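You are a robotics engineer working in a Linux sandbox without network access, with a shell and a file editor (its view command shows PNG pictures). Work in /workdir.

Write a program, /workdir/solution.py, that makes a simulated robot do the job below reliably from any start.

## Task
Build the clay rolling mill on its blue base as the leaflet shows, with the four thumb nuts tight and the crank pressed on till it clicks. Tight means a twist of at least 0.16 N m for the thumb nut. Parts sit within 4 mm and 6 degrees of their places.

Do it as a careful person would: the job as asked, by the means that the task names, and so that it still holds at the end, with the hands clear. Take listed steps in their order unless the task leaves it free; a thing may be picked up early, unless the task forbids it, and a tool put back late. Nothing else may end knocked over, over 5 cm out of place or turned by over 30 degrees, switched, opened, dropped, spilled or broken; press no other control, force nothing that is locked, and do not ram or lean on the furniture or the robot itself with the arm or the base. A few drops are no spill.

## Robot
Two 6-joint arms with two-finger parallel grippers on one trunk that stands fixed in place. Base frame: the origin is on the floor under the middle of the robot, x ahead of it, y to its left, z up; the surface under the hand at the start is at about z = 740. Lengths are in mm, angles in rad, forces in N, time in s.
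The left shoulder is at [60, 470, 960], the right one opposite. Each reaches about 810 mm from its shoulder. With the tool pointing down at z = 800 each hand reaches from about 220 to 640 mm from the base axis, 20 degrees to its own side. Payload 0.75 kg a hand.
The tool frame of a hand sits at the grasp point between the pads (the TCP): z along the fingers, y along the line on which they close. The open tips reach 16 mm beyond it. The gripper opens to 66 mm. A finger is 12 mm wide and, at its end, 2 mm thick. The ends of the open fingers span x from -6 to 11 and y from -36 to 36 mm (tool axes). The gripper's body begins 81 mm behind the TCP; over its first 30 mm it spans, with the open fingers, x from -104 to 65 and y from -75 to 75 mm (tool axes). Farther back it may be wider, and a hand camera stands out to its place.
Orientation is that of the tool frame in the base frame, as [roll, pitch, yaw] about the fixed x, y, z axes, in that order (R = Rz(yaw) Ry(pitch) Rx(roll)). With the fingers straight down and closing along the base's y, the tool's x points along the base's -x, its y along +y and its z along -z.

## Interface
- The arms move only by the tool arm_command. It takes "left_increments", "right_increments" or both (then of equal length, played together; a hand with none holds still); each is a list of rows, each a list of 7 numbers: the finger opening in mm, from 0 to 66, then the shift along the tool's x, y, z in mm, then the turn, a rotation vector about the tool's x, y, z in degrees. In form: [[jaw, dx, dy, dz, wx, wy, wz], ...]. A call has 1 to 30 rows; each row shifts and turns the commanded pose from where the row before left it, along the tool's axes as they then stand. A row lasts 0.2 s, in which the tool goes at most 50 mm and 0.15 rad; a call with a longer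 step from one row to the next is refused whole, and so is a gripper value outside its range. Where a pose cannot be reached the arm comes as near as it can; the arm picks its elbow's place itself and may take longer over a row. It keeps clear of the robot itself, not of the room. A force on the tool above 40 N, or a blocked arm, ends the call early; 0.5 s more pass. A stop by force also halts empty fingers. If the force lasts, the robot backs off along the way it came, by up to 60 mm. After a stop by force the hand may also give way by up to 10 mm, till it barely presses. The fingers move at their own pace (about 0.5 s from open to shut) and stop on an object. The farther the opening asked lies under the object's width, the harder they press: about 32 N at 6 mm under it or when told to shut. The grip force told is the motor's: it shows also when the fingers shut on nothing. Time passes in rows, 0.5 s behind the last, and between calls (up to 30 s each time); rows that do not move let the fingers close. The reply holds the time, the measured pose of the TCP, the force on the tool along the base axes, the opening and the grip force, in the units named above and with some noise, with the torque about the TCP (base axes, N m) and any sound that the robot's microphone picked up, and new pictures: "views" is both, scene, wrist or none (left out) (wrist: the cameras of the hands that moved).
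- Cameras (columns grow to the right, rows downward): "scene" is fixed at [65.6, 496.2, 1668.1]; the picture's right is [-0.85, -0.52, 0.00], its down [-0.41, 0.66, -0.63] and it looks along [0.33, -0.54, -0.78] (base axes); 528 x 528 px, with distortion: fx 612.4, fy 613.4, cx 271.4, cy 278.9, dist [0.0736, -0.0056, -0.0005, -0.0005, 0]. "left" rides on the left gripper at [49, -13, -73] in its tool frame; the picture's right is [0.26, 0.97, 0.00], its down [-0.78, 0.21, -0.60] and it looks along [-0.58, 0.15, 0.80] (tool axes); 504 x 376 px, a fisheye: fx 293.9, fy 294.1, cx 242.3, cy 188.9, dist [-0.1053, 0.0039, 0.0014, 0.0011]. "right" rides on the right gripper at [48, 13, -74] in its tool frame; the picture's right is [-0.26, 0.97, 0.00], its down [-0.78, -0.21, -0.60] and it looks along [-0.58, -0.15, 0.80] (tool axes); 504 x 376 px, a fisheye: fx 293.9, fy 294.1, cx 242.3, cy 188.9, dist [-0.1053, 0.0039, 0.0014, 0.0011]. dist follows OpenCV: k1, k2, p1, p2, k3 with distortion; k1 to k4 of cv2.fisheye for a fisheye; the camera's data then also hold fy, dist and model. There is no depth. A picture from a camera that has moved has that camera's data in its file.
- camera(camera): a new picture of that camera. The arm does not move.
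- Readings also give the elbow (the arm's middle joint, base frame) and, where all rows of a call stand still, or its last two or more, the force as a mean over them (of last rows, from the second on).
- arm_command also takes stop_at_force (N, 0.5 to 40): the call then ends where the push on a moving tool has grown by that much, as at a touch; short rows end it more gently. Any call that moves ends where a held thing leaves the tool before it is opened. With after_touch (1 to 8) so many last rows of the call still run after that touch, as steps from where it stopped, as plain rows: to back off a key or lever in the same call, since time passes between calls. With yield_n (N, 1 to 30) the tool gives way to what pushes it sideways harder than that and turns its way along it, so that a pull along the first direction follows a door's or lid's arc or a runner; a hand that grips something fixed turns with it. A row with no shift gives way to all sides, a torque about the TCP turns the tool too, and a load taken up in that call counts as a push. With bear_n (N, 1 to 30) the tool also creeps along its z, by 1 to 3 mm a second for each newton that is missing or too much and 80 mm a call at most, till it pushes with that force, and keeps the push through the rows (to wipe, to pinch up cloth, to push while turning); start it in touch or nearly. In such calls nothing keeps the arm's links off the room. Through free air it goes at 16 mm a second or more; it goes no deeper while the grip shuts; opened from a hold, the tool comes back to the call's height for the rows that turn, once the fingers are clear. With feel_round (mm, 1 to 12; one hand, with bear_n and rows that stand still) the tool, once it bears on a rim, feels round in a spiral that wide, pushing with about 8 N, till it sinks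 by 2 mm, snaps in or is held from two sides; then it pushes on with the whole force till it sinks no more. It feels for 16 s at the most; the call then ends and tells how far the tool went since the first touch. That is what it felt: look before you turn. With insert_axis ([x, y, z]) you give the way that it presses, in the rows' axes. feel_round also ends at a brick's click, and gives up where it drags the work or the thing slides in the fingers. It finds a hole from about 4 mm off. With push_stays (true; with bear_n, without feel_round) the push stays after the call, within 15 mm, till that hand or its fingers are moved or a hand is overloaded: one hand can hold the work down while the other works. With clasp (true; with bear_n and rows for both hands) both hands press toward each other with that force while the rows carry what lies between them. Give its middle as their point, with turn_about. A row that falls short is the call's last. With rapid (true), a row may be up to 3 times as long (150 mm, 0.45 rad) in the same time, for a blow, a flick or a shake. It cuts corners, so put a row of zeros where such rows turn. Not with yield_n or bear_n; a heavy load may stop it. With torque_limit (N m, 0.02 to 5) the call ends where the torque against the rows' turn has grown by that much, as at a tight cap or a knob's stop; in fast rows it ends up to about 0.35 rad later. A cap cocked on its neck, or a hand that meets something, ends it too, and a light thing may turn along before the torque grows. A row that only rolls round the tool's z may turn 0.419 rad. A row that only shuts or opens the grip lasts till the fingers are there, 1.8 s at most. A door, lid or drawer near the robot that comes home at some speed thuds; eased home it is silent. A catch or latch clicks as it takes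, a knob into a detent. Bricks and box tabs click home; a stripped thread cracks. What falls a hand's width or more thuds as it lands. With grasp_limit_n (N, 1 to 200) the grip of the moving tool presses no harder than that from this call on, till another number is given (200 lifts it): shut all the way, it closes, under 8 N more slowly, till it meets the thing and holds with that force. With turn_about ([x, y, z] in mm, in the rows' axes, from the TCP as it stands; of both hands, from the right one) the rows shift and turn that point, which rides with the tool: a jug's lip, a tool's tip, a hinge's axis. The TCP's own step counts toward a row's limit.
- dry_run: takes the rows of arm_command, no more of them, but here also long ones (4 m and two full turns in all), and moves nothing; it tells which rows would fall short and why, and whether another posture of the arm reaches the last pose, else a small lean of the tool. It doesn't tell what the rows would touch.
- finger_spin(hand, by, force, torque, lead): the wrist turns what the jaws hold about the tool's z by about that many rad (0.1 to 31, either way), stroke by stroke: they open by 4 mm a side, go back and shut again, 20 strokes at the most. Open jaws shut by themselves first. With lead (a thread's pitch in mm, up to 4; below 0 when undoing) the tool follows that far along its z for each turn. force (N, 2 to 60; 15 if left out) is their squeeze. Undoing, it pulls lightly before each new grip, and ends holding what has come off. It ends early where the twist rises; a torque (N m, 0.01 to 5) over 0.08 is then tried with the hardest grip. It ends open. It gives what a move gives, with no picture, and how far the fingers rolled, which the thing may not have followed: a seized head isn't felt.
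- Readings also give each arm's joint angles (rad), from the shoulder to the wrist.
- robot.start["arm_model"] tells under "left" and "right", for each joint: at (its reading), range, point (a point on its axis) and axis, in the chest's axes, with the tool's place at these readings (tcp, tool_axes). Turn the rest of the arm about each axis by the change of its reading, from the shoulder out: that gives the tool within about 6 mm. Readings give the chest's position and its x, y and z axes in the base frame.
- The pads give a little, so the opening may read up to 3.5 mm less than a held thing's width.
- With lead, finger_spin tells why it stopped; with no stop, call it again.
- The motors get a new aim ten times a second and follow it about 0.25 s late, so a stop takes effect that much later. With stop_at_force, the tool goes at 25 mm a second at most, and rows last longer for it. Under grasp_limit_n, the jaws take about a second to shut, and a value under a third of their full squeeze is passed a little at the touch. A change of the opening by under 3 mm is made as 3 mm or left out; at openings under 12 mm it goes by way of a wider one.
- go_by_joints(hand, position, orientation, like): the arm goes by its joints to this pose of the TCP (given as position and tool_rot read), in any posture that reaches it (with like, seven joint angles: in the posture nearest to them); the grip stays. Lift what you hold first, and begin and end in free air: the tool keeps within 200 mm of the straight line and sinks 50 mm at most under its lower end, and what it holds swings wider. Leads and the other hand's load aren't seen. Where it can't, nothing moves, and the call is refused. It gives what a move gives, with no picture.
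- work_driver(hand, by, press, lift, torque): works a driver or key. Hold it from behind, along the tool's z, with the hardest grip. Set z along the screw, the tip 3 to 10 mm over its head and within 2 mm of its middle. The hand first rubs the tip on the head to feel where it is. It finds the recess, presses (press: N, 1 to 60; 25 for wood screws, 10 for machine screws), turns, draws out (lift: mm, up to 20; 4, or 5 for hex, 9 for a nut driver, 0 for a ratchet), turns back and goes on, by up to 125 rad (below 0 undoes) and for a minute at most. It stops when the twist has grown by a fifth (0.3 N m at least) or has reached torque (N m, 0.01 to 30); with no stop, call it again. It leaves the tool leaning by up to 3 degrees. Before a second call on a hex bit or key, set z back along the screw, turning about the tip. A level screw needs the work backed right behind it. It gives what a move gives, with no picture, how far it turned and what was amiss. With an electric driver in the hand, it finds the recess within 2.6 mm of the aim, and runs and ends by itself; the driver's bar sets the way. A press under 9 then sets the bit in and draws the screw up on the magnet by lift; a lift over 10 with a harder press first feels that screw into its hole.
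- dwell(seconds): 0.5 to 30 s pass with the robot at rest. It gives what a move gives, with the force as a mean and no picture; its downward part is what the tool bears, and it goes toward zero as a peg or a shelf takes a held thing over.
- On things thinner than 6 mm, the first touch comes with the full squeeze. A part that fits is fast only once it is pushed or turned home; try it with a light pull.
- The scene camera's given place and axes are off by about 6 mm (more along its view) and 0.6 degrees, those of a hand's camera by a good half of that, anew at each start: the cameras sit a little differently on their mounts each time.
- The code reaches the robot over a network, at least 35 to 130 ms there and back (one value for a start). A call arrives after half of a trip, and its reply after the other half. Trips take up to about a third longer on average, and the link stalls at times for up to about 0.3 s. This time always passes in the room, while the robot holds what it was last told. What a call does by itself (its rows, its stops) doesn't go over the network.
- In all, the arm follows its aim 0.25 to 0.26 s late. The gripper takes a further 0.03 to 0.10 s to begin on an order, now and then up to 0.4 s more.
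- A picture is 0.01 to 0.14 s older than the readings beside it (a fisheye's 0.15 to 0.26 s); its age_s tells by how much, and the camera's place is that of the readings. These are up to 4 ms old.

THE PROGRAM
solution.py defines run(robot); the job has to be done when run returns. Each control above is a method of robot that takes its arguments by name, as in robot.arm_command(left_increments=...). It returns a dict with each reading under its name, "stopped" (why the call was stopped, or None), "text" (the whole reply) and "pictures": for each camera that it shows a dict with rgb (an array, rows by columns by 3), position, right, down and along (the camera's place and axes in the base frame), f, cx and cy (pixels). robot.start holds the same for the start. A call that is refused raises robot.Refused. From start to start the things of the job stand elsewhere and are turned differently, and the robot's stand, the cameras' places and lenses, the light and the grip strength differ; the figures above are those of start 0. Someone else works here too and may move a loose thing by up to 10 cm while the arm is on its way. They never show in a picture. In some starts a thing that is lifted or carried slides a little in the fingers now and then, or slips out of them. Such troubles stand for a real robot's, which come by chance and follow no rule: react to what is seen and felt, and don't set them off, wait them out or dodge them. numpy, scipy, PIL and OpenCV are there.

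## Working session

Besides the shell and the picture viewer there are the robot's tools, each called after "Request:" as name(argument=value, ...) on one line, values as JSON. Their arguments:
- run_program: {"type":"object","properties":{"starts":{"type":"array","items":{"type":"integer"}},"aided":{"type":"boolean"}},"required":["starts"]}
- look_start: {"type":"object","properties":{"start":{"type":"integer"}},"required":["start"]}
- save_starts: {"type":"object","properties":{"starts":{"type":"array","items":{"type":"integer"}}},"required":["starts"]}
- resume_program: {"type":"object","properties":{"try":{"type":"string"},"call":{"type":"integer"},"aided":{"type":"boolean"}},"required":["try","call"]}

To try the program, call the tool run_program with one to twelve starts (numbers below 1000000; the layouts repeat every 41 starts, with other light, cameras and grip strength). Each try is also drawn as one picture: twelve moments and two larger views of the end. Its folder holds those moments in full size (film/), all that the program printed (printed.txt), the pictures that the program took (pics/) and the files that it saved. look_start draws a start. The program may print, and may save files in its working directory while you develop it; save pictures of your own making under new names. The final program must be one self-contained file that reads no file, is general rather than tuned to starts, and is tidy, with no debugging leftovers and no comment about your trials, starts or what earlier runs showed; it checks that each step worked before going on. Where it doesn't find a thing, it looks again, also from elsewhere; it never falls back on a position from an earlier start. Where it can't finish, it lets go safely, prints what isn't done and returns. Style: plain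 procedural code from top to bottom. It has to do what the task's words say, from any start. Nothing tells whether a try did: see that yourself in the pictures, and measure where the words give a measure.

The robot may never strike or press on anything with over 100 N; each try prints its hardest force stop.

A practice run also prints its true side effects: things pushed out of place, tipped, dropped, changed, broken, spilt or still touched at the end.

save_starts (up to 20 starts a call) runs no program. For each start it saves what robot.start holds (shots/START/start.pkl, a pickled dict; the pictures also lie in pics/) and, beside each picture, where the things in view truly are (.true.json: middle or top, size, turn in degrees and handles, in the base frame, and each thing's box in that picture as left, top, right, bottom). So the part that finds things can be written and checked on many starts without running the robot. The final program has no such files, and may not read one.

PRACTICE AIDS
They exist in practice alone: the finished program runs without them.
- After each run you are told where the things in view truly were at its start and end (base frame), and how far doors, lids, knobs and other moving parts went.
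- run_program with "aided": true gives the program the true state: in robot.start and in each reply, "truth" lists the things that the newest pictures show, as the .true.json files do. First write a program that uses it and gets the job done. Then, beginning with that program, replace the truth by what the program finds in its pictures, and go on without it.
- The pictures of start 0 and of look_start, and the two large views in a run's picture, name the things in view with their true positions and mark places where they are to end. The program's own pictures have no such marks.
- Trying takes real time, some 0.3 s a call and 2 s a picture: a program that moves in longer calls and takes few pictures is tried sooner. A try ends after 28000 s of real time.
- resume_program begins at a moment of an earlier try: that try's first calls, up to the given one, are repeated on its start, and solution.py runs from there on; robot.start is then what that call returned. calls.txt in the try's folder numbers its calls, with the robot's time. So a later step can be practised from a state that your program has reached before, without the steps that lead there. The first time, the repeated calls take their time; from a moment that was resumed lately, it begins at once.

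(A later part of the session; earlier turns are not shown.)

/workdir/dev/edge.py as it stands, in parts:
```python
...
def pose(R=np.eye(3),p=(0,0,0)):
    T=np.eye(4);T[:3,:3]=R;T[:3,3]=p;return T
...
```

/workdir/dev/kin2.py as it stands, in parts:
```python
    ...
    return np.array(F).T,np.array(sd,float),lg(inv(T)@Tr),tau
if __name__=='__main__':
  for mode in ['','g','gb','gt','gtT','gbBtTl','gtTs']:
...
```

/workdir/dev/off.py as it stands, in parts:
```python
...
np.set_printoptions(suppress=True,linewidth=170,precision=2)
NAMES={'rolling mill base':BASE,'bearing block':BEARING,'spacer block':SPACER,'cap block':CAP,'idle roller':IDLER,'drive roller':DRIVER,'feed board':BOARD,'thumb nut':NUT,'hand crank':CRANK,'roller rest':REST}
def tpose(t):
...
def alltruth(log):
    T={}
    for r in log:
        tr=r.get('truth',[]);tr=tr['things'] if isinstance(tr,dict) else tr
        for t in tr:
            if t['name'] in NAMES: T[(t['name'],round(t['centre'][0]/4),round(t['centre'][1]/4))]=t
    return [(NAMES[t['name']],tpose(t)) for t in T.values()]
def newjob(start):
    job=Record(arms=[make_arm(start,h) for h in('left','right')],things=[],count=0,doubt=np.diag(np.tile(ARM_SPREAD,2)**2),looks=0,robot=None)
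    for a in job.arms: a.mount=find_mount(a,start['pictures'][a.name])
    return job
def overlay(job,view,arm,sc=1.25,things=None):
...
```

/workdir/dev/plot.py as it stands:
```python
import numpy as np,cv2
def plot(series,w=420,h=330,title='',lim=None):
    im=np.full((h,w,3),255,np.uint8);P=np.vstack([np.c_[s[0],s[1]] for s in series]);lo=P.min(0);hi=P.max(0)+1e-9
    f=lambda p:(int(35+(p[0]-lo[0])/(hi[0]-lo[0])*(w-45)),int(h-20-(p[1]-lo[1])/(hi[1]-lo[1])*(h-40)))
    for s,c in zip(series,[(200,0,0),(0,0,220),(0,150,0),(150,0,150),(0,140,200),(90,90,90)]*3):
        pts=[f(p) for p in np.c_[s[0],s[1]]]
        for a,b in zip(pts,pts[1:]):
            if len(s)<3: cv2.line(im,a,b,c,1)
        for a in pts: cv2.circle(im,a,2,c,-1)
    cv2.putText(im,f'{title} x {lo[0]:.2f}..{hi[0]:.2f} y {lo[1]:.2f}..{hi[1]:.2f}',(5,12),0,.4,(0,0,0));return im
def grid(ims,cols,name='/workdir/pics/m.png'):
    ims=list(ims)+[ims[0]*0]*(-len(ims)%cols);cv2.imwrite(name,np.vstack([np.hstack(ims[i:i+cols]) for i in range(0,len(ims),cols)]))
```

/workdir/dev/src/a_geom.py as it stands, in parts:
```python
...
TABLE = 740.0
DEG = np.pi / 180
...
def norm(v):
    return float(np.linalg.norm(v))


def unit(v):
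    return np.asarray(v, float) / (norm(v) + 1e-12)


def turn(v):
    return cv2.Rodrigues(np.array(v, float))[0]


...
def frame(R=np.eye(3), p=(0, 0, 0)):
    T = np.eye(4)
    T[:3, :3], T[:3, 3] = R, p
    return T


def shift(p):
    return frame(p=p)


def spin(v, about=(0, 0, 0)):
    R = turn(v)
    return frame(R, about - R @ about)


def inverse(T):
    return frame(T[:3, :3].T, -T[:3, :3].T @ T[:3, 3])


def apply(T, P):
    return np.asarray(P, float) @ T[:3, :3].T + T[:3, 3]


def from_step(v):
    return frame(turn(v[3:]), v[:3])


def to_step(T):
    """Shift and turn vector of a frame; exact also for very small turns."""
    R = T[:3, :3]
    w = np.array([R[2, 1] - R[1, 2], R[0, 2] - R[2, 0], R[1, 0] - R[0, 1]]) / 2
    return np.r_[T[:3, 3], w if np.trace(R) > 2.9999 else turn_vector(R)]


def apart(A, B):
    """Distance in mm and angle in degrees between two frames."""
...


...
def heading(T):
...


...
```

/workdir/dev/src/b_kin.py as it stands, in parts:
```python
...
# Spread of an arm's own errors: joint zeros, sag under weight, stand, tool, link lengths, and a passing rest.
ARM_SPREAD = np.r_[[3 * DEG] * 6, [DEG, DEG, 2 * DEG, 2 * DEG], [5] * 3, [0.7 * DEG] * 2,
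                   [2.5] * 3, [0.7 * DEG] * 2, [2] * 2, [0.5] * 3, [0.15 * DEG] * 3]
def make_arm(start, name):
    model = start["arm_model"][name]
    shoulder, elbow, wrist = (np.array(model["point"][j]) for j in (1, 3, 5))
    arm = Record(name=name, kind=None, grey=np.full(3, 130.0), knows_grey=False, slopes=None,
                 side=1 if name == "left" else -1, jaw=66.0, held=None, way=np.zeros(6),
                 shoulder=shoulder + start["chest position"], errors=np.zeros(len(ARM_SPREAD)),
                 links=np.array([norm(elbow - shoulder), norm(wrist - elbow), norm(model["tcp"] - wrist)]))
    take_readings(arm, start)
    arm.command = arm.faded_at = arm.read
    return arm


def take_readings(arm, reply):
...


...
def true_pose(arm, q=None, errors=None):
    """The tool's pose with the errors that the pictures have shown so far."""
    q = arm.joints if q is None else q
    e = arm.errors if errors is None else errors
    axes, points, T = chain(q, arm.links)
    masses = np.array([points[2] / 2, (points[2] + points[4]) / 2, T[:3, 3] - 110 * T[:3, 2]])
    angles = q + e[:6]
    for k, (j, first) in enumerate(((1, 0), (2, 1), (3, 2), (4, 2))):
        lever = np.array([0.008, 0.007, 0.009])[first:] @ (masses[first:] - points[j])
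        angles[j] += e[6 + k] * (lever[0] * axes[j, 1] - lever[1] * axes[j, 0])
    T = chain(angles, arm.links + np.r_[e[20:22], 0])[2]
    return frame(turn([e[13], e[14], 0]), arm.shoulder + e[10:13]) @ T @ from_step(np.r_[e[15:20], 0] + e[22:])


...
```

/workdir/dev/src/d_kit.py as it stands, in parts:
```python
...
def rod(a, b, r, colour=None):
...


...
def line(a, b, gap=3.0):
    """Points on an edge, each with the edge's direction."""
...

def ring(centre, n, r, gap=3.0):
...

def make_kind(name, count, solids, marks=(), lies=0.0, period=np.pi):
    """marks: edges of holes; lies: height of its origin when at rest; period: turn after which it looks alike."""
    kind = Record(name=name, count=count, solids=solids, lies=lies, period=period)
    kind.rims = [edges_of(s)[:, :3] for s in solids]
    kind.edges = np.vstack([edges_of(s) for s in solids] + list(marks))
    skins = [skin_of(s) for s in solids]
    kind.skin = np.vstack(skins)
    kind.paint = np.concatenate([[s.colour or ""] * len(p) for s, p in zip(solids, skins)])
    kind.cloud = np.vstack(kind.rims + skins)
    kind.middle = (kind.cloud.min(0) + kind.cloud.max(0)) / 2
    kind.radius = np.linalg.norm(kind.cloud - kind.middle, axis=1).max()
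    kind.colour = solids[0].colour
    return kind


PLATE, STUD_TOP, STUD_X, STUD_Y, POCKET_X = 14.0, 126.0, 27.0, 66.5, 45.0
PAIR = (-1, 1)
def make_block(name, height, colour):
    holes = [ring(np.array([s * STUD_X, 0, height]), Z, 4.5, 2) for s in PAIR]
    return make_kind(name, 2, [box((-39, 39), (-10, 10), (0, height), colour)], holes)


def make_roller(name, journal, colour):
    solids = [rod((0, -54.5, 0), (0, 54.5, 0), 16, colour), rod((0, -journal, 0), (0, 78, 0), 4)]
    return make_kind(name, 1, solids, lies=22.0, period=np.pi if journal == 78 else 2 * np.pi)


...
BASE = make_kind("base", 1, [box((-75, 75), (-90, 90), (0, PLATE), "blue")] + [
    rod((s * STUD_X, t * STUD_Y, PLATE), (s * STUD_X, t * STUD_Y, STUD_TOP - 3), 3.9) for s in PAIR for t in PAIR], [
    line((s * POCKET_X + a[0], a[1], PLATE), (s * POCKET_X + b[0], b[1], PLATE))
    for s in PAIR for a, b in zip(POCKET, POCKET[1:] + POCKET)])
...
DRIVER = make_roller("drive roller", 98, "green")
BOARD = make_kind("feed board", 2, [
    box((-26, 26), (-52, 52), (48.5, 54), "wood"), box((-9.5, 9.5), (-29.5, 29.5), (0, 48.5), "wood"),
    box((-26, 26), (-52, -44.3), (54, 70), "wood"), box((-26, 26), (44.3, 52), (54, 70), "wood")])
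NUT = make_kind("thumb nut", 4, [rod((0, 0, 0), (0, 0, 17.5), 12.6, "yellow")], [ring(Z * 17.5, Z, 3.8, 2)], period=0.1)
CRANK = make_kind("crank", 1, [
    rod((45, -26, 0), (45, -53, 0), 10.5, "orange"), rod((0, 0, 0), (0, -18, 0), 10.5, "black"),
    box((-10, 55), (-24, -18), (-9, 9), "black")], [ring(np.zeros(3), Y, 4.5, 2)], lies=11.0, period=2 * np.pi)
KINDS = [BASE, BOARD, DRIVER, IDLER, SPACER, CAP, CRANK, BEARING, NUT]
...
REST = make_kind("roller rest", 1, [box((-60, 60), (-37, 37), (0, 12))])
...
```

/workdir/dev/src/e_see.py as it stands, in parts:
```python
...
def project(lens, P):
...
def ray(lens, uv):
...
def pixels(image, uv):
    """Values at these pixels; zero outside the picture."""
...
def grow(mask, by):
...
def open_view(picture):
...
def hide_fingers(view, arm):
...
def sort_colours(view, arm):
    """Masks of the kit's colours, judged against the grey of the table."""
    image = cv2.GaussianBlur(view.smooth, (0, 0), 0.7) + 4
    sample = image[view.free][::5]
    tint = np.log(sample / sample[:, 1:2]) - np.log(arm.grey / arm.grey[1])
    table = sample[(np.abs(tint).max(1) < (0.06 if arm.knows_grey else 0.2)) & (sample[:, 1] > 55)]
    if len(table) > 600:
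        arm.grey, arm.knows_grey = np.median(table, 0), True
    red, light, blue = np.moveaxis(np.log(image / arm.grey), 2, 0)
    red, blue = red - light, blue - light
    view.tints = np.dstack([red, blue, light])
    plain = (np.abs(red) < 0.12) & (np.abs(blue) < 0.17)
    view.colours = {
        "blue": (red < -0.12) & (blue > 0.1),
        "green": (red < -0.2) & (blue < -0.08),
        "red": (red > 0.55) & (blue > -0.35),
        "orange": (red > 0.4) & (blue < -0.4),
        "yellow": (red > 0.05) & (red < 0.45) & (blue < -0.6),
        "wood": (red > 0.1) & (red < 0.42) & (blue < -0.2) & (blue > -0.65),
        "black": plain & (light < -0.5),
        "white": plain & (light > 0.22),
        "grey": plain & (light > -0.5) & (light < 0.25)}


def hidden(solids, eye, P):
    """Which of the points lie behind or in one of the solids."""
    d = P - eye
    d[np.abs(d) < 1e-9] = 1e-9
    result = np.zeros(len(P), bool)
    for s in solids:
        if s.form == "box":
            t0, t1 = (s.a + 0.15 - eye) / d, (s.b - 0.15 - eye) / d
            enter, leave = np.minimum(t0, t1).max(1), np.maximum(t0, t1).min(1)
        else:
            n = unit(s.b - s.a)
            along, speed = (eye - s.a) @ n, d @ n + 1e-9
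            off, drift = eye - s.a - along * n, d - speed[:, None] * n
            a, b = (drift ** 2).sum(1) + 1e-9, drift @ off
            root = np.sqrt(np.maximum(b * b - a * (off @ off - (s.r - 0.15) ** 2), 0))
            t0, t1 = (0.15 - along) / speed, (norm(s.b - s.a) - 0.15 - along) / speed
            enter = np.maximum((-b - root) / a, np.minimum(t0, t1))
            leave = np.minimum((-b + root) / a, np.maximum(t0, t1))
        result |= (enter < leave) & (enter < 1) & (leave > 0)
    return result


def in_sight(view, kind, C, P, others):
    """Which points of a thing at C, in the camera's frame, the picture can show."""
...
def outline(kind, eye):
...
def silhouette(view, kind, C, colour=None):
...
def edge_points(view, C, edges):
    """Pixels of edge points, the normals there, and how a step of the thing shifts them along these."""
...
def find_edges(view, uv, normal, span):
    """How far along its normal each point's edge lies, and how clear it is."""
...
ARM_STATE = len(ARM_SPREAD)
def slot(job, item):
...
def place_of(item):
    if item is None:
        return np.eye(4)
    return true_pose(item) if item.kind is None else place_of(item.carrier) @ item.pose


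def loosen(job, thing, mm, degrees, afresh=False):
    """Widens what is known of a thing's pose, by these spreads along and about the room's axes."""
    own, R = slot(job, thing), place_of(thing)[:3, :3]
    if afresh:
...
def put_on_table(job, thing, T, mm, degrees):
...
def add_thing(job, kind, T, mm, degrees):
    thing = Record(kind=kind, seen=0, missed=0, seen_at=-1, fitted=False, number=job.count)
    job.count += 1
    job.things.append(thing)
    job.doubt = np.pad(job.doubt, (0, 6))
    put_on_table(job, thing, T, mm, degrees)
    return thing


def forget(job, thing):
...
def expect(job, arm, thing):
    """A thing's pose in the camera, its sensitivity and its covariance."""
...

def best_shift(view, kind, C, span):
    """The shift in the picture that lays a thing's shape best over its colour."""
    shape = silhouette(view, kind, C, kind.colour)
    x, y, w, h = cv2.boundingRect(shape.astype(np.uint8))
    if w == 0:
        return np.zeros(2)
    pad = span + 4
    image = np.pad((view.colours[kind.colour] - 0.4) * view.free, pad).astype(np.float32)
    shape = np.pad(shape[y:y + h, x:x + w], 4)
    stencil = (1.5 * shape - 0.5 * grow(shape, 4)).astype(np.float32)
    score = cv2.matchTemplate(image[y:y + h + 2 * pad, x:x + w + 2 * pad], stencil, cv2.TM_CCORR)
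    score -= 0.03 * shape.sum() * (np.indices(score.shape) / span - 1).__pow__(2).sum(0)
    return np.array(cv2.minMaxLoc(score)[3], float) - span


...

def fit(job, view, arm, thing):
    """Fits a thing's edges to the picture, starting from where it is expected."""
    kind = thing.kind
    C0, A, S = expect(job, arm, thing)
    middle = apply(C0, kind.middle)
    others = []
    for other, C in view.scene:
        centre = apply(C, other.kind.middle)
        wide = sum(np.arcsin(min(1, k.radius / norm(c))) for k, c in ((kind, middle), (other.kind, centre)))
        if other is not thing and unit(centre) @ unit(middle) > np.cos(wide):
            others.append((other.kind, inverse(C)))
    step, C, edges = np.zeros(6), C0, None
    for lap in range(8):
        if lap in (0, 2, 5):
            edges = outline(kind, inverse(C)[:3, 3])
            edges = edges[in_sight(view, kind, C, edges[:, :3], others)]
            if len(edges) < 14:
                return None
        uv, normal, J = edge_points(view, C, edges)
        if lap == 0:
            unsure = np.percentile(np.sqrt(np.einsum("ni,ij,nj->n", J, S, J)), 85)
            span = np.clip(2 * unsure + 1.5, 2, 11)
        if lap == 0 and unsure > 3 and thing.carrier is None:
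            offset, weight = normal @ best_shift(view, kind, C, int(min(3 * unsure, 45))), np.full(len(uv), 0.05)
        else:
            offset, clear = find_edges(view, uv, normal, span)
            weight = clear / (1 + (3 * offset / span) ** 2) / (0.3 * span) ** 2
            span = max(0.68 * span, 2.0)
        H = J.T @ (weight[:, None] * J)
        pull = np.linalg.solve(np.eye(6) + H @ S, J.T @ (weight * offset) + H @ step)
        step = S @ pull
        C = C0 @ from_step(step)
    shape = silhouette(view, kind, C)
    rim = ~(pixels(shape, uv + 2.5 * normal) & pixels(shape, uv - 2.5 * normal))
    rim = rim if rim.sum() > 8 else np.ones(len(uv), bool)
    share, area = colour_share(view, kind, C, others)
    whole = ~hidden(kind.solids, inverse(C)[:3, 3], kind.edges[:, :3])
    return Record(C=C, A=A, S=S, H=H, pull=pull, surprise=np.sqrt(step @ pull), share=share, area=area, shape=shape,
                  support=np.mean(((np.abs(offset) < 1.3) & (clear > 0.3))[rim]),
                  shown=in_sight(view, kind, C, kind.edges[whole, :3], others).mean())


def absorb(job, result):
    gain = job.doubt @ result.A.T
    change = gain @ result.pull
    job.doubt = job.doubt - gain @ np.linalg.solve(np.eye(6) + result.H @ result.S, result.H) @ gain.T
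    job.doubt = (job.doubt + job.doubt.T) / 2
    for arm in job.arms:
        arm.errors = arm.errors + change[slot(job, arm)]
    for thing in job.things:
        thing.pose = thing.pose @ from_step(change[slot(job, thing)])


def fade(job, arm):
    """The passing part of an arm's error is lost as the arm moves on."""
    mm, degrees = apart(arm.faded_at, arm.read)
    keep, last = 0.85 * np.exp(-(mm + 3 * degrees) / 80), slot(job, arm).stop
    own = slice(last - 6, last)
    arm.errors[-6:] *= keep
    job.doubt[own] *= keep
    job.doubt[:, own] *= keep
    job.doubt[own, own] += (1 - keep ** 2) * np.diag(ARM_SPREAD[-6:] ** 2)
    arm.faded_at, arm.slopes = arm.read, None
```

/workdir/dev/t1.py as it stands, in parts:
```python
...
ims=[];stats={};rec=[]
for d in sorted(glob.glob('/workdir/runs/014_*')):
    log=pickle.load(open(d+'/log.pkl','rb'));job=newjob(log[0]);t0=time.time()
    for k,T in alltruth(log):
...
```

View /workdir/pics/m.png

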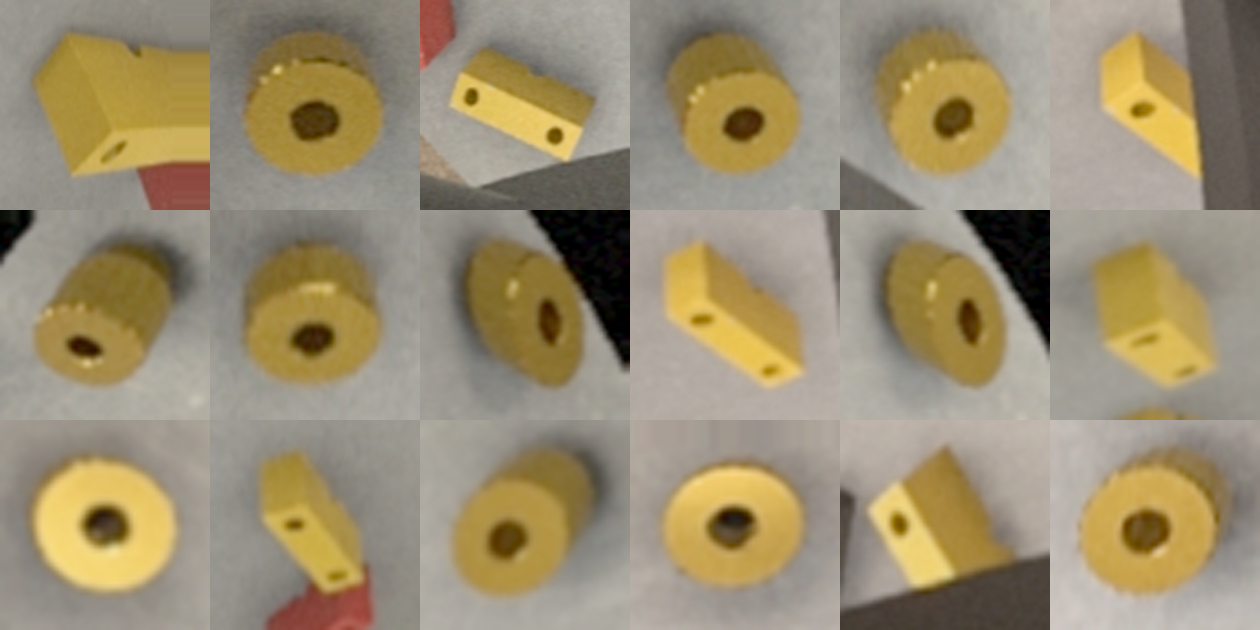

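```bash
cd /workdir/dev; cat > dims.py <<'E'
from off import *
def mk(name,p):
    if name=='thumb nut': return make_kind(name,4,[rod((0,0,p[0]),(0,0,p[1]),p[2]),rod((0,0,0),(0,0,p[0]),p[3])],[ring(Z*p[1],Z,p[4],2)])
    if name=='crank': return make_kind(name,1,[rod((p[0],p[1],0),(p[0],p[2],0),p[3]),rod((0,p[4],0),(0,p[5],0),p[6]),box((p[7],p[8]),(p[9],p[5]),(-p[10],p[10]))],[ring(Y*p[4],Y,p[11],2)])
    if name=='base':
        P=[(-p[6],-p[7]),(p[6],-p[7]),(p[6],p[7]),(-p[6],p[7])]
        return make_kind(name,1,[box((-p[8],p[8]),(-p[9],p[9]),(0,p[0]))]+[rod((s*p[1],t*p[2],p[0]),(s*p[1],t*p[2],p[3]),p[4]) for s in PAIR for t in PAIR],[line((s*p[5]+a[0],a[1],p[0]),(s*p[5]+b[0],b[1],p[0])) for s in PAIR for a,b in zip(P,P[1:]+P)])
    if name=='feed board': return make_kind(name,1,[box((-p[0],p[0]),(-p[1],p[1]),(p[2],p[3])),box((-p[4],p[4]),(-p[5],p[5]),(0,p[2])),box((-p[0],p[0]),(-p[1],-p[6]),(p[3],p[7])),box((-p[0],p[0]),(p[6],p[1]),(p[3],p[7]))])
    if 'roller' in name: return make_kind(name,1,[rod((0,-p[0],0),(0,p[0],0),p[1]),rod((0,-p[2],0),(0,p[3],0),p[4])])
    return make_kind(name,1,[box((-p[0],p[0]),(-p[1],p[1]),(0,p[2]))],[ring(np.array([s*p[3],0,p[2]]),Z,p[4],2) for s in PAIR])
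P0={'thumb nut':[4,18,12.8,9,4],'crank':[45,-26,-53,10.5,0,-18,10.5,-10,55,-24,9,4.5],'base':[14,27,66.5,123,3.9,45,10.6,30.7,75,90],'feed board':[26,52,48.5,54,9.5,29.5,44.3,70],
 'idle roller':[54.5,16,78,78,4],'drive roller':[54.5,16,98,78,4],'cap':[39,10,30,27,4.5],'spacer':[39,10,37,27,4.5],'bearing block':[39,10,30,27,4.5]}
def dimfit(rec,names,maxd=400):
  K={k.name:k for k in KINDS+[REST]};V=[]
  for d,h,p,M,gap,grey,th in rec:
    view=open_view(p);hide_fingers(view,Record(mount=M,gap=gap));V.append((view,th))
  for name in names:
    p=np.array(P0[name],float)
    for span in(3,2,2):
        k=mk(name,p);ks=[mk(name,p+1e-3*e) for e in np.eye(len(p))];A=np.eye(len(p));b=np.zeros(len(p));n=0;res=[]
        for view,th in V:
            for i,(nm,C,ok) in enumerate(th):
                if nm!=name or norm(C[:3,3])>maxd or not(ok or name=='thumb nut'): continue
                eye=inverse(C)[:3,3];e=outline(k,eye);vis=in_sight(view,k,C,e[:,:3],[(K[o[0]],inverse(o[1])) for j,o in enumerate(th) if j!=i])
                if vis.sum()<14: continue
                uv,nr,J=edge_points(view,C,e[vis]);off,cl=find_edges(view,uv,nr,span);w=cl/(1+(3*off/span)**2);Jp=[]
                for k2 in ks:
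                    e2=outline(k2,eye);Jp.append((J[:,:3]*(e2[vis,:3]-e[vis,:3])).sum(1)/1e-3 if len(e2)==len(e) else np.zeros(vis.sum()))
                Jp=np.array(Jp).T;A+=Jp.T@(w[:,None]*Jp);b+=Jp.T@(w*off);n+=1;res.append(off[cl>.3])
        p=p+np.linalg.solve(A+.02*np.diag(np.diag(A)),b)*1.3+.00731
    print(name,n,p,np.median(np.abs(np.concatenate(res))).round(2))
if __name__=='__main__': dimfit(pickle.load(open('rec.pkl','rb')),P0)
E
python3 dims.py
```

```text
thumb nut 106 [ 8.51 17.78 12.32  7.29  3.6 ] 0.38
crank 39 [ 45.21 -24.97 -53.83  10.18  -0.37 -17.96  10.48  -9.89  55.04 -24.09   9.38   6.57] 0.44
base 44 [ 14.1   27.09  66.38 122.97   3.67  45.11  10.65  30.9   75.05  90.08] 0.28
feed board 44 [26.19 52.19 49.53 53.72  9.52 29.68 44.36 69.7 ] 0.31
idle roller 33 [54.58 16.04 78.16 78.37  3.01] 0.3
drive roller 23 [54.5  15.89 98.26 78.31  3.4 ] 0.33
cap 56 [38.88 10.   29.6  27.15  4.16] 0.27
spacer 43 [38.88  9.87 36.55 27.29  4.2 ] 0.27
bearing block 55 [39.05  9.83 29.6  27.2   4.29] 0.24
```

```bash
cd /workdir/dev; python3 - <<'E'
s=open('src/d_kit.py').read()
s=s.replace('''NUT = make_kind("thumb nut", 4, [rod((0, 0, 0), (0, 0, 17.5), 12.6, "yellow")], [ring(Z * 17.5, Z, 3.8, 2)], period=0.1)''','''NUT = make_kind("thumb nut", 4, [rod(Z * 6.5, Z * 17.8, 12.5, "yellow"), rod(Z * 0, Z * 6.5, 7.5, "yellow")],
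                [ring(Z * 17.8, Z, 3.7, 2)], period=0.1)''')
s=s.replace('''rod((45, -26, 0), (45, -53, 0), 10.5, "orange")''','''rod((45, -25, 0), (45, -53.8, 0), 10.3, "orange")''').replace("(-9, 9), \"black\")","(-9.5, 9.5), \"black\")")
s=s.replace("Z, 4.5, 2) for s in PAIR]","Z, 4.3, 2) for s in PAIR]").replace("(48.5, 54)","(49, 54)").replace("(0, 48.5)","(0, 49)").replace("STUD_TOP - 3), 3.9)","STUD_TOP - 3), 3.8)").replace("(0, 78, 0), 4)]","(0, 78, 0), 3.8)]").replace("27.0, 66.5,","27.0, 66.3,")
open('src/d_kit.py','w').write(s)
s=open('src/e_see.py').read()
a=s.index("    plain = (np.abs(red)");b=s.index("def hidden(")
s=s[:a]+'''    hue, strength = np.arctan2(blue, red) / DEG, np.hypot(red, blue)

    def tinted(low, high, least):
        return (hue > low) & (hue < high) & (strength > least)

    view.colours = {
        "blue": tinted(108, 160, 0.1), "green": tinted(-160, -115, 0.15), "red": tinted(-22, 12, 0.35),
        "orange": tinted(-46, -24, 0.3) | tinted(-65, -24, 0.66), "yellow": tinted(-110, -67, 0.25),
        "wood": tinted(-67, -47, 0.22) & (strength < 0.66), "black": (strength < 0.16) & (light < -0.45),
        "white": (strength < 0.15) & (light > 0.2), "grey": (strength < 0.08) & (light > -0.6) & (light < 0.25)}


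'''+s[b:]
a=s.index("def best_shift(");b=s.index("def fit(")
s=s[:a]+'''def best_shift(view, shape, colour, span):
    """The shift in the picture that lays a shape best over a colour's mask, and how well it lies there."""
    x, y, w, h = cv2.boundingRect(shape.astype(np.uint8))
    if w == 0:
        return np.zeros(2), -1.0
    pad = span + 4
    window = np.pad(colour, pad)[y:y + h + 2 * pad, x:x + w + 2 * pad] - 0.4
    window *= np.pad(view.free, pad)[y:y + h + 2 * pad, x:x + w + 2 * pad]
    shape = np.pad(shape[y:y + h, x:x + w], 4)
    stencil = (1.5 * shape - 0.5 * grow(shape, 4)) / shape.sum()
    score = cv2.matchTemplate(window.astype(np.float32), stencil.astype(np.float32), cv2.TM_CCORR)
    _, best, _, at = cv2.minMaxLoc(score - 0.03 * ((np.indices(score.shape) / span - 1) ** 2).sum(0))
    return np.array(at, float) - span, best


def colour_share(view, kind, C, others, shape):
    """The share of a thing's visible faces that has its colour."""
    thin = max(1, len(kind.skin) // 500)
    P, paint = kind.skin[::thin], kind.paint[::thin]
    uv = project(view.lens, apply(C, P))
    seen = in_sight(view, kind, C, P, others) & (paint != "") & pixels(~grow(~shape, 1), uv)
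    hits = sum(pixels(view.colours[c], uv[seen & (paint == c)]).sum() for c in set(paint[seen]))
    return hits / max(1, seen.sum())


'''+s[b:]
s=s.replace("""            offset, weight = normal @ best_shift(view, kind, C, int(min(3 * unsure, 45))), np.full(len(uv), 0.05)
""","""            shape = silhouette(view, kind, C, kind.colour)
            offset = normal @ best_shift(view, shape, view.colours[kind.colour], int(min(3 * unsure, 45)))[0]
            weight = np.full(len(uv), 0.05)
""")
s=s.replace("    share, area = colour_share(view, kind, C, others)\n","")
s=s.replace("share=share, area=area, shape=shape,\n","shape=shape,\n                  share=colour_share(view, kind, C, others, shape), range=norm(middle),\n")
s=s.replace("""    middle = apply(C0, kind.middle)
    others = []
    for other, C in view.scene:
        centre""","""    middle, camera, others = apply(C0, kind.middle), inverse(true_pose(arm) @ arm.mount), []
    for other in job.things:
        C = camera @ place_of(other)
        centre""")
s=s.replace("""    return true_pose(item) if item.kind is None else place_of(item.carrier) @ item.pose
""","""    return true_pose(item) if item.kind is None else place_of(item.carrier) @ item.pose


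def spot(item):
    return place_of(item)[:3, 3]
""")
s+='''
def convincing(result, strict=False):
    if result is None:
        return False
    if strict:
        return result.share > 0.6 and result.support > 0.72 and result.shown > 0.5 and result.surprise < 5
    return result.share > 0.4 and result.support > 0.55 and result.shown > 0.12 and result.surprise < 5.5


def accept(job, view, thing, result):
    absorb(job, result)
    thing.seen, thing.missed, thing.seen_at = thing.seen + 1, 0, job.looks
    view.known |= grow(result.shape, 2)


def fit_loosely(job, view, arm, thing, mm, degrees):
    """Tries whether a thing has been shifted a little; if it is not found so, nothing changes."""
    before = job.doubt.copy()
    loosen(job, thing, (mm, mm, 0), (0, 0, degrees))
    result = fit(job, view, arm, thing)
    if convincing(result, strict=True):
        return result
    job.doubt = before
    return None


def track(job, view, arm, thing):
    result = fit(job, view, arm, thing)
    in_view = result is not None and result.shown > 0.55 and result.range < 480
    if in_view and not convincing(result) and thing.carrier is None:
        result = fit_loosely(job, view, arm, thing, 6, 8) or result
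    if convincing(result):
        accept(job, view, thing, result)
    elif in_view and thing.carrier is None:
        thing.missed += 2 if result.share < 0.25 else 1
        if thing.missed >= min(thing.seen, 2 if result.range < 260 else 3):
            forget(job, thing)
    elif result is not None and result.share > 0.4:
        view.known |= grow(result.shape, 2)


def on_plane(view, camera, uv, height):
    direction = camera[:3, :3] @ ray(view.lens, uv)
    return camera[:3, 3] + direction * (height - camera[2, 3]) / min(direction[2], -0.05)


def in_work_area(p):
    return 170 < p[0] < 720 and abs(p[1]) < 640


def discover(job, view, arm, kind):
    """Looks for things of a kind in those patches of its colour that nothing known explains."""
    camera = true_pose(arm) @ arm.mount
    colour = view.colours[kind.colour] & view.free & ~view.known
    depth = cv2.distanceTransform(cv2.morphologyEx(colour.astype(np.uint8), cv2.MORPH_CLOSE, np.ones((3, 3))),
                                  cv2.DIST_L2, 3)
    core = kind.rims[0].mean(0)
    for _ in range(25):
        _, thick, _, seed = cv2.minMaxLoc(depth)
        if thick < 2.5:
            return
        cv2.circle(depth, seed, int(2 * thick + 8), 0, -1)
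        p = on_plane(view, camera, seed, TABLE + kind.lies + core[2])
        scale = view.lens["f"] / norm(p - camera[:3, 3])
        if not in_work_area(p) or scale < 0.6 or not 0.1 * kind.radius < thick / scale < kind.radius + 5:
            continue
        best = (0.33, None)
        for yaw in np.arange(0, kind.period, 12 * DEG):
            T = frame(turn(Z * yaw), p) @ shift(-core)
            shape = silhouette(view, kind, inverse(camera) @ T, kind.colour)
            offset, score = best_shift(view, shape, colour, int(0.6 * kind.radius * scale) + 3)
            if kind is CRANK:
                hub = silhouette(view, kind, inverse(camera) @ T, "black")
                score += best_shift(view, hub, view.colours["black"], 3)[1] - 0.3
            if score > best[0]:
                best = score, shift(on_plane(view, camera, seed + offset, p[2]) - p) @ T
        if best[1] is None or any(t.kind is not REST and norm(apply(place_of(t), t.kind.middle) - apply(
                best[1], kind.middle)) < 15 for t in job.things):
            continue
        thing = add_thing(job, kind, best[1], 4, 7)
        result = fit(job, view, arm, thing)
        if convincing(result, strict=True):
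            around = grow(result.shape, 8) & ~grow(result.shape, 2) & view.free & ~view.known
            if view.colours["grey"][around].sum() > 0.35 * around.sum():
                accept(job, view, thing, result)
                depth[view.known] = 0
                continue
        forget(job, thing)


def study(job, arm, picture):
    """Brings all that is known up to date with one picture of a hand's camera."""
    fade(job, arm)
    job.looks += 1
    view = open_view(picture)
    view.known = np.zeros_like(view.free)
    hide_fingers(view, arm)
    sort_colours(view, arm)
    for thing in sorted(job.things, key=lambda t: (t.carrier is not None, t.missed, -t.kind.radius)):
        if thing.kind is not REST:
            track(job, view, arm, thing)
    for kind in KINDS:
        if not (kind is BASE and of_kind(job, BASE)) and (kind is BASE or arm.knows_base):
            discover(job, view, arm, kind)
        arm.knows_base |= any(t.seen_at == job.looks for t in of_kind(job, BASE))
    return view


def of_kind(job, kind):
    return sorted((t for t in job.things if t.kind is kind), key=lambda t: (t.missed - t.seen))

'''
open('src/e_see.py','w').write(s)
s=open('src/b_kin.py').read()
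s=s.replace("knows_grey=False,","knows_grey=False, knows_base=False,")
open('src/b_kin.py','w').write(s)
E
cat > t3.py <<'E'
from off import *
from plot import grid
rec=[];ims=[]
for d in sorted(glob.glob('/workdir/runs/'+sys.argv[1])):
    log=pickle.load(open(d+'/log.pkl','rb'));job=newjob(log[0]);t0=time.time();tr=alltruth(log)
    if len(tr)<10: tr=alltruth([dict(truth=json.load(open(f'/workdir/shots/{int(d.split("start")[1])%41}/pics/000_{c}.true.json'))) for c in('scene','left','right')])
    for lap in range(2):
      if lap:
        job.doubt[:]=0;job.doubt[:56,:56]=np.diag(np.tile(ARM_SPREAD,2)**2)
        for t in job.things: T=t.pose;put_on_table(job,t,frame(turn(Z*heading(T)),[T[0,3],T[1,3],740+t.kind.lies]),2,2);t.seen=1
      for r in log[1:]:
        arm=job.arms['right' in r['pictures']];take_readings(arm,r);view=study(job,arm,r['pictures'][arm.name])
        if lap: ims.append(overlay(job,view,arm,.85))
    D=[];miss=[];used=set()
    for k,T in tr:
        if k is REST: continue
        c=[t for t in job.things if t.kind is k and norm(apply(t.pose,k.middle)-apply(T,k.middle))<15]
        if not c: miss.append((k.name,T[:2,3].round()));continue
        t=c[0];used.add(t.number);dy=(heading(t.pose)-heading(T)+k.period/2)%k.period-k.period/2
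        D.append([*(apply(t.pose,k.middle)-apply(T,k.middle)),dy/DEG*(k is not NUT),t.seen])
    D=np.array(D)
    print(d[-8:],round(time.time()-t0),'err',np.abs(D[:,:4]-np.median(D[:,:4],0)).max(0),'minseen',D[:,4].min(),'MISS',miss,'EXTRA',[(t.kind.name,spot(t)[:2].round(),t.seen) for t in job.things if t.number not in used],flush=True)
if len(sys.argv)>2: grid([ims[int(i)] for i in sys.argv[2:]],3)
E
python3 t3.py '014_*'
```

```text
Traceback (most recent call last):
  File "/workdir/dev/t3.py", line 22, in <module>
    print(d[-8:],round(time.time()-t0),'err',np.abs(D[:,:4]-np.median(D[:,:4],0)).max(0),'minseen',D[:,4].min(),'MISS',miss,'EXTRA',[(t.kind.name,spot(t)[:2].round(),t.seen) for t in job.things if t.number not in used],flush=True)
                                                    ~^^^^^^
IndexError: too many indices for array: array is 1-dimensional, but 2 were indexed
```

```bash
cd /workdir/dev; cat > t4.py <<'E'
import off
from off import *
from plot import grid
log=pickle.load(open('/workdir/runs/014_start1/log.pkl','rb'));job=newjob(log[0])
f0=off.fit
def f1(job,view,arm,thing):
    r=f0(job,view,arm,thing)
    print(thing.kind.name,spot(thing),heading(thing.pose)/DEG,r and np.array([r.share,r.support,r.shown,r.surprise]));return r
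off.fit=f1;ims=[]
for r in log[1:3]:
    arm=job.arms[0];take_readings(arm,r);view=study(job,arm,r['pictures'][arm.name]);ims.append(overlay(job,view,arm,1));ims.append(np.dstack([view.colours['blue']*255,view.free*100,view.colours['grey']*255]).astype(np.uint8))
grid(ims,2)
E
python3 t4.py | head -20
```

```text
base [498.18   0.05 740.  ] 0.0 [0.93 0.58 0.89 1.16]
base [486.42  -3.79 740.  ] 0.0 [0.9  0.68 0.88 1.  ]
base [515.91 -11.58 740.  ] 0.0 [0.96 0.64 0.97 0.74]
base [515.53  -6.48 740.  ] 12.0 [0.96 0.65 0.98 1.54]
```

```bash
cd /workdir/dev; python3 - <<'E'
s=open('src/e_see.py').read()
s=s.replace("""    for lap in range(8):
        if lap in (0, 2, 5):
""","""    for lap in range(20):
        if lap % 3 == 0:
""")
s=s.replace("""            span = max(0.68 * span, 2.0)
        H = J.T""","""        H = J.T""")
s=s.replace("""        step = S @ pull
        C = C0 @ from_step(step)
""","""        moved, step = np.abs(J @ (S @ pull - step)).max(), S @ pull
        C = C0 @ from_step(step)
        if lap > 0 and span == 2 and moved < 0.15:
            break
        if lap > 0 and (moved < 0.08 * span or lap % 4 == 0):
            span = max(0.68 * span, 2)
""")
s=s.replace("span = np.clip(2 * unsure + 1.5, 2, 11)","span = np.clip(2 * unsure + 1.5, 2, 14)")
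open('src/e_see.py','w').write(s)
E
python3 t4.py | head -8; python3 t3.py '014_*'
```

```text
base [498.18   0.05 740.  ] 0.0 [0.98 0.92 0.9  1.78]
feed board [240.15 -22.18 740.  ] 0.0 [0.94 0.59 0.76 1.38]
feed board [246.66 203.31 740.  ] 0.0 [0.8  0.57 0.64 1.31]
feed board [240.46 -96.91 740.  ] 0.0 [0.88 0.65 0.82 2.06]
feed board [242.08  25.24 740.  ] 0.0 [0.92 0.6  0.61 1.61]
feed board [239.95 -65.65 740.  ] 0.0 [0.87 0.61 0.81 1.64]
feed board [ 239.91 -122.33  740.  ] 0.0 [0.93 0.67 0.8  1.43]
feed board [249.41 216.93 740.  ] 0.0 [0.86 0.55 0.67 2.16]Traceback (most recent call last):
  File "/workdir/dev/t3.py", line 22, in <module>
    print(d[-8:],round(time.time()-t0),'err',np.abs(D[:,:4]-np.median(D[:,:4],0)).max(0),'minseen',D[:,4].min(),'MISS',miss,'EXTRA',[(t.kind.name,spot(t)[:2].round(),t.seen) for t in job.things if t.number not in used],flush=True)
                                                    ~^^^^^^
IndexError: too many indices for array: array is 1-dimensional, but 2 were indexed
```

```bash
cd /workdir/dev; python3 - <<'E'
s=open('t3.py').read()
s=s.replace("    D=[];miss=[];used=set()\n","""    D=[];miss=[];used=set();print([(t.kind.name[:4],*spot(t)[:2].round(),t.seen) for t in job.things] if len(job.things)<10 else '',end='')
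    pr=[(spot(t)[:2],T[:2,3]) for k,T in tr for t in job.things if t.kind is k and norm(spot(t)-T[:3,3])<35]
    a,b=np.array(pr).transpose(1,0,2);ca,cb=a.mean(0),b.mean(0);an=np.angle((((a-ca)@[1,1j])*np.conj((b-cb)@[1,1j])).sum());G=shift([*ca,0])@spin(Z*an)@shift([*-cb,0]);tr=[(k,G@T) for k,T in tr];print((ca-cb).round(),end=' ')
""")
open('t3.py','w').write(s)
E
python3 t3.py '014_*'
```

```text
[-19.  -1.] 4_start1 14 err [1.29 4.51 1.   0.93] minseen 6.0 MISS [('drive roller', array([587., 223.]))] EXTRA [('thumb nut', array([327., -54.]), 5), ('drive roller', array([588., 225.]), 11)]
[2. 9.] _start13 13 err [1.45 2.51 1.12 1.33] minseen 7.0 MISS [] EXTRA []
[28.  2.] 4_start2 11 err [1.92 4.5  1.67 1.26] minseen 5.0 MISS [] EXTRA []
[ 8. 14.] _start21 14 err [2.08 4.69 1.21 2.64] minseen 7.0 MISS [] EXTRA [('feed board', array([252.,  27.]), 2), ('feed board', array([231.,  64.]), 4), ('feed board', array([ 244., -236.]), 3)]
[-9. -8.] 4_start3 11 err [1.45 3.65 1.04 1.33] minseen 7.0 MISS [('drive roller', array([516., 298.]))] EXTRA [('drive roller', array([517., 300.]), 10)]
[-21.   4.] 4_start7 15 err [1.66 2.98 1.24 0.92] minseen 5.0 MISS [] EXTRA []
```

```bash
cd /workdir/dev; python3 - <<'E'
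s=open('src/d_kit.py').read()
s=s.replace('''def make_kind(''','''def distance(solids, P):
    """Distance of each point from the nearest of the solids; below zero inside."""
    nearest = np.full(len(P), 1e3)
    for s in solids:
        if s.form == "box":
            out = np.maximum(s.a - P, P - s.b)
        else:
            n, Q = unit(s.b - s.a), P - (s.a + s.b) / 2
            out = np.c_[np.abs(Q @ n) - norm(s.b - s.a) / 2, np.linalg.norm(Q - np.outer(Q @ n, n), axis=1) - s.r]
        nearest = np.minimum(nearest, np.linalg.norm(np.maximum(out, 0), axis=1) + np.minimum(out.max(1), 0))
    return nearest


def make_kind(''')
open('src/d_kit.py','w').write(s)
s=open('src/e_see.py').read()
s=s.replace("""        H = J.T @ (weight[:, None] * J)
        pull = np.linalg.solve(np.eye(6) + H @ S, J.T @ (weight * offset) + H @ step)
""","""        H = J.T @ (weight[:, None] * J)
        evidence = J.T @ (weight * offset) + H @ step
        pull = np.linalg.solve(np.eye(6) + H @ S, evidence)
""")
s=s.replace("Record(C=C, A=A, S=S, H=H, pull=pull, ","Record(C=C, H=H, evidence=evidence, others=others, ")
a=s.index("def absorb(");b=s.index("    job.doubt = (job.doubt + job.doubt.T)")
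s=s[:a]+'''def absorb(job, A, S, H, evidence):
    gain = job.doubt @ A.T @ np.linalg.inv(np.eye(len(H)) + H @ S)
    change = gain @ evidence
    job.doubt = job.doubt - gain @ H @ A @ job.doubt
'''+s[b:]
s=s.replace("""def accept(job, view, thing, result):
    absorb(job, result)
""","""def accept(job, view, arm, thing, result):
    absorb(job, *expect(job, arm, thing)[1:], result.H, result.evidence)
""").replace("accept(job, view, thing, result)","accept(job, view, arm, thing, result)")
a=s.index("        if best[1] is None or any(");b=s.index("def study(")
s=s[:a]+'''        if best[1] is None:
            continue
        clashing = [t for t in job.things if t.kind is not REST and distance(
            kind.solids, apply(inverse(best[1]) @ place_of(t), t.kind.skin)).min() < -4]
        if any(t.seen_at == job.looks or t.carrier is not None for t in clashing if t.kind.radius > 0.5 * kind.radius):
            continue
        thing = add_thing(job, kind, best[1], 4, 7)
        result = fit(job, view, arm, thing)
        if not convincing(result, strict=True) or not stands_out(view, kind, result.shape):
            forget(job, thing)
            continue
        loosen(job, thing, (100, 100, 0), (0, 0, 30 * (kind is not NUT)))
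        accept(job, view, arm, thing, result)
        depth[view.known] = 0
        for other in clashing:
            if other.carrier is None:
                forget(job, other)


def stands_out(view, kind, shape):
    """Whether a shape lies on the bare table and its colour ends with it."""
    around = grow(shape, 8) & ~grow(shape, 3) & view.free & ~view.known
    return (view.colours["grey"][around].sum() > 0.4 * around.sum()
            and view.colours[kind.colour][around].sum() < 0.25 * around.sum())


def check_long_end(view, thing, result):
    """Gathers, picture by picture, at which end the drive roller's long journal lies."""
    votes = []
    for end in PAIR:
        tip = Record(edges=np.zeros((0, 6)), solids=[rod(Y * end * 83, Y * end * 97, 3.6)])
        edges = outline(tip, inverse(result.C)[:3, 3])
        if len(edges) == 0 or not in_sight(view, DRIVER, result.C, edges[:, :3] * [1.2, 1, 1.2], result.others).all():
            return
        votes.append(find_edges(view, *edge_points(view, result.C, edges)[:2], 2)[1].mean())
    thing.long_end += votes[0] - votes[1]


'''+s[b:]
s=s.replace("""    view.known |= grow(result.shape, 2)


def fit_loosely""","""    view.known |= grow(result.shape, 2)
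    if thing.kind is DRIVER and thing.carrier is None:
        check_long_end(view, thing, result)
        if thing.long_end < 0:
            thing.long_end *= -1
            put_on_table(job, thing, thing.pose @ spin(Z * np.pi), 1, 1)


def fit_loosely""")
s=s.replace("fitted=False, number","long_end=0.0, fitted=False, number")
s+='''
def study_all(job, replies):
    """Works through the first pictures twice: the second time, the arms' errors are nearly known."""
    for widen in (1.0, 1.5):
        job.things, job.doubt = [], np.diag(np.tile(widen * ARM_SPREAD, 2) ** 2)
        for arm, reply in replies:
            take_readings(arm, reply)
            study(job, arm, reply["pictures"][arm.name])
        if widen > 1:
            A, H = np.eye(len(job.doubt))[:2 * ARM_STATE], np.diag(np.tile(1.3 * ARM_SPREAD, 2) ** -2)
            absorb(job, A, A @ job.doubt @ A.T, H, -H @ np.concatenate([arm.errors for arm in job.arms]))

'''
open('src/e_see.py','w').write(s)
s=open('src/b_kin.py').read()
s=s.replace("np.r_[[3 * DEG] * 6, [DEG, DEG, 2 * DEG, 2 * DEG], [5] * 3,","np.r_[np.array([1.5, 1.4, 1.5, 3.5, 1.8, 2.8, 0.5, 0.7, 2, 2]) * DEG, [4] * 3,")
open('src/b_kin.py','w').write(s)
s=open('t3.py').read()
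a=s.index("    for lap in range(2):");b=s.index("    D=[];miss")
s=s[:a]+"    study_all(job,[(job.arms['right' in r['pictures']],r) for r in log[1:]])\n"+s[b:]
open('t3.py','w').write(s)
E
python3 t3.py '014_*'
```

```text
[17. 24.] 4_start1 13 err [1.82 4.43 2.39 1.57] minseen 4.0 MISS [] EXTRA []
[-13.  12.] _start13 12 err [1.86 2.33 1.2  1.4 ] minseen 6.0 MISS [] EXTRA []
[  0. -19.] 4_start2 11 err [1.76 4.7  1.74 1.24] minseen 4.0 MISS [] EXTRA []
[ -5. -19.] _start21 15 err [2.84 6.28 0.75 1.65] minseen 5.0 MISS [('base', array([465., 131.]))] EXTRA []
[ 7. -3.] 4_start3 10 err [1.54 3.51 1.58 1.06] minseen 5.0 MISS [] EXTRA []
[-0. 28.] 4_start7 14 err [1.62 3.   1.38 0.77] minseen 3.0 MISS [] EXTRA []
```

```bash
cd /workdir/dev; python3 - <<'E'
s=open('src/e_see.py').read()
a=s.index("def absorb(");b=s.index("def fade(")
s=s[:a]+'''def absorb(job, arm, thing, result, change):
    """Adds what one fit says to the change that the filter's state still has to make."""
    C, A, S = expect(job, arm, thing)
    gain = job.doubt @ A.T @ np.linalg.inv(np.eye(6) + result.H @ S)
    job.doubt = job.doubt - gain @ result.H @ A @ job.doubt
    job.doubt = (job.doubt + job.doubt.T) / 2
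    return change + gain @ (result.slope + result.H @ (to_step(inverse(C) @ result.C) - A @ change))


def commit(job, change):
    for arm in job.arms:
        arm.errors, arm.slopes = arm.errors + change[slot(job, arm)], None
    for thing in job.things:
        thing.pose = thing.pose @ from_step(change[slot(job, thing)])


'''+s[b:]
s=s.replace("""    arm.faded_at, arm.slopes = arm.read, None
""","""    arm.faded_at, arm.slopes = arm.read, None
    return own, keep
""")
s=s.replace("H=H, evidence=evidence, others","H=H, slope=evidence - H @ step, others")
s=s.replace("    absorb(job, *expect(job, arm, thing)[1:], result.H, result.evidence)\n","    commit(job, absorb(job, arm, thing, result, np.zeros(len(job.doubt))))\n    view.fits.append((thing, result))\n")
s=s.replace("    view.known = np.zeros_like(view.free)\n","    view.known, view.fits = np.zeros_like(view.free), []\n")
s=s.replace("        loosen(job, thing, (100, 100, 0), (0, 0, 30 * (kind is not NUT)))\n","        loosen(job, thing, (25, 25, 0), (0, 0, 6))\n")
a=s.index("def study_all(")
s=s[:a]+'''def upright(thing):
    return frame(turn(Z * heading(thing.pose)), [*thing.pose[:2, 3], TABLE + thing.kind.lies])


def study_all(job, replies):
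    """Works through the first pictures twice, and after each pass solves for arms and things at once."""
    for trust in (1.0, 0.25):
        job.things, job.doubt, fits = [], np.diag(np.tile(trust * ARM_SPREAD, 2) ** 2), []
        for arm, reply in replies:
            take_readings(arm, reply)
            fits.append(study(job, arm, reply["pictures"][arm.name]).fits)
        for _ in range(4):
            job.doubt = np.pad(np.diag(np.tile(ARM_SPREAD, 2) ** 2), (0, 6 * len(job.things)))
            change = np.zeros(len(job.doubt))
            for arm in job.arms:
                arm.errors[-6:] = 0
                change[slot(job, arm)] = -arm.errors
            for thing in job.things:
                put_on_table(job, thing, upright(thing), 60, 20)
            for (arm, reply), own in zip(replies, fits):
                take_readings(arm, reply)
                passing, keep = fade(job, arm)
                change[passing] *= keep
                for thing, result in own:
                    if known(job, thing):
                        change = absorb(job, arm, thing, result, change)
            commit(job, change)


def known(job, thing):
    return any(t is thing for t in job.things)

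'''
open('src/e_see.py','w').write(s)
s=open('t3.py').read()
s=s.replace("'minseen'","'sd',np.sqrt(np.diag(job.doubt)[56:58]),'minseen'")
open('t3.py','w').write(s)
E
python3 t3.py '014_*'
```

```text
[-12.  12.] 4_start1 16 err [5.25 3.82 2.38 2.67] sd [2.92 3.7 ] minseen 4.0 MISS [('drive roller', array([584., 240.]))] EXTRA [('drive roller', array([579., 250.]), 6)]
[5. 4.] _start13 14 err [1.86 4.83 1.17 1.43] sd [2.9  3.67] minseen 6.0 MISS [] EXTRA []
[ 1. -5.] 4_start2 17 err [1.74 4.71 1.58 1.21] sd [2.89 3.65] minseen 4.0 MISS [] EXTRA []
[ 11. -12.] _start21 20 err [10.49  3.08  7.3  30.9 ] sd [2.96 4.32] minseen 5.0 MISS [] EXTRA []
[-3. 12.] 4_start3 18 err [ 4.69  5.21 10.92  4.3 ] sd [3.68 3.42] minseen 4.0 MISS [('cap', array([592., 291.])), ('drive roller', array([512., 320.]))] EXTRA [('drive roller', array([497., 335.]), 7), ('cap', array([605., 303.]), 6)]
[-4. 10.] 4_start7 22 err [5.09 6.51 1.82 1.33] sd [3.01 3.68] minseen 3.0 MISS [('drive roller', array([525., 399.]))] EXTRA [('drive roller', array([518., 413.]), 9)]
```

```bash
cd /workdir/dev; python3 - <<'E'
s=open('src/e_see.py').read()
s=s.replace("                    if known(job, thing):\n","                    if known(job, thing) and apart(expect(job, arm, thing)[0], result.C)[1] < 20:\n")
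open('src/e_see.py','w').write(s)
E
python3 t3.py '014_*'
```

```text
[1. 2.] 4_start1 19 err [1.78 4.42 2.27 1.54] sd [2.9  3.86] minseen 4.0 MISS [] EXTRA []
[5. 4.] _start13 19 err [1.86 4.83 1.17 1.43] sd [2.9  3.67] minseen 6.0 MISS [] EXTRA []
[ 1. -5.] 4_start2 16 err [1.74 4.71 1.58 1.21] sd [2.89 3.65] minseen 4.0 MISS [] EXTRA []
[ 5. -7.] _start21 22 err [2.09 4.84 1.   1.63] sd [2.96 4.29] minseen 5.0 MISS [] EXTRA []
[1. 2.] 4_start3 18 err [1.52 3.39 1.52 1.06] sd [2.91 3.66] minseen 5.0 MISS [] EXTRA []
[-2.  6.] 4_start7 22 err [1.   2.9  1.31 0.66] sd [3.01 3.68] minseen 3.0 MISS [] EXTRA []
```

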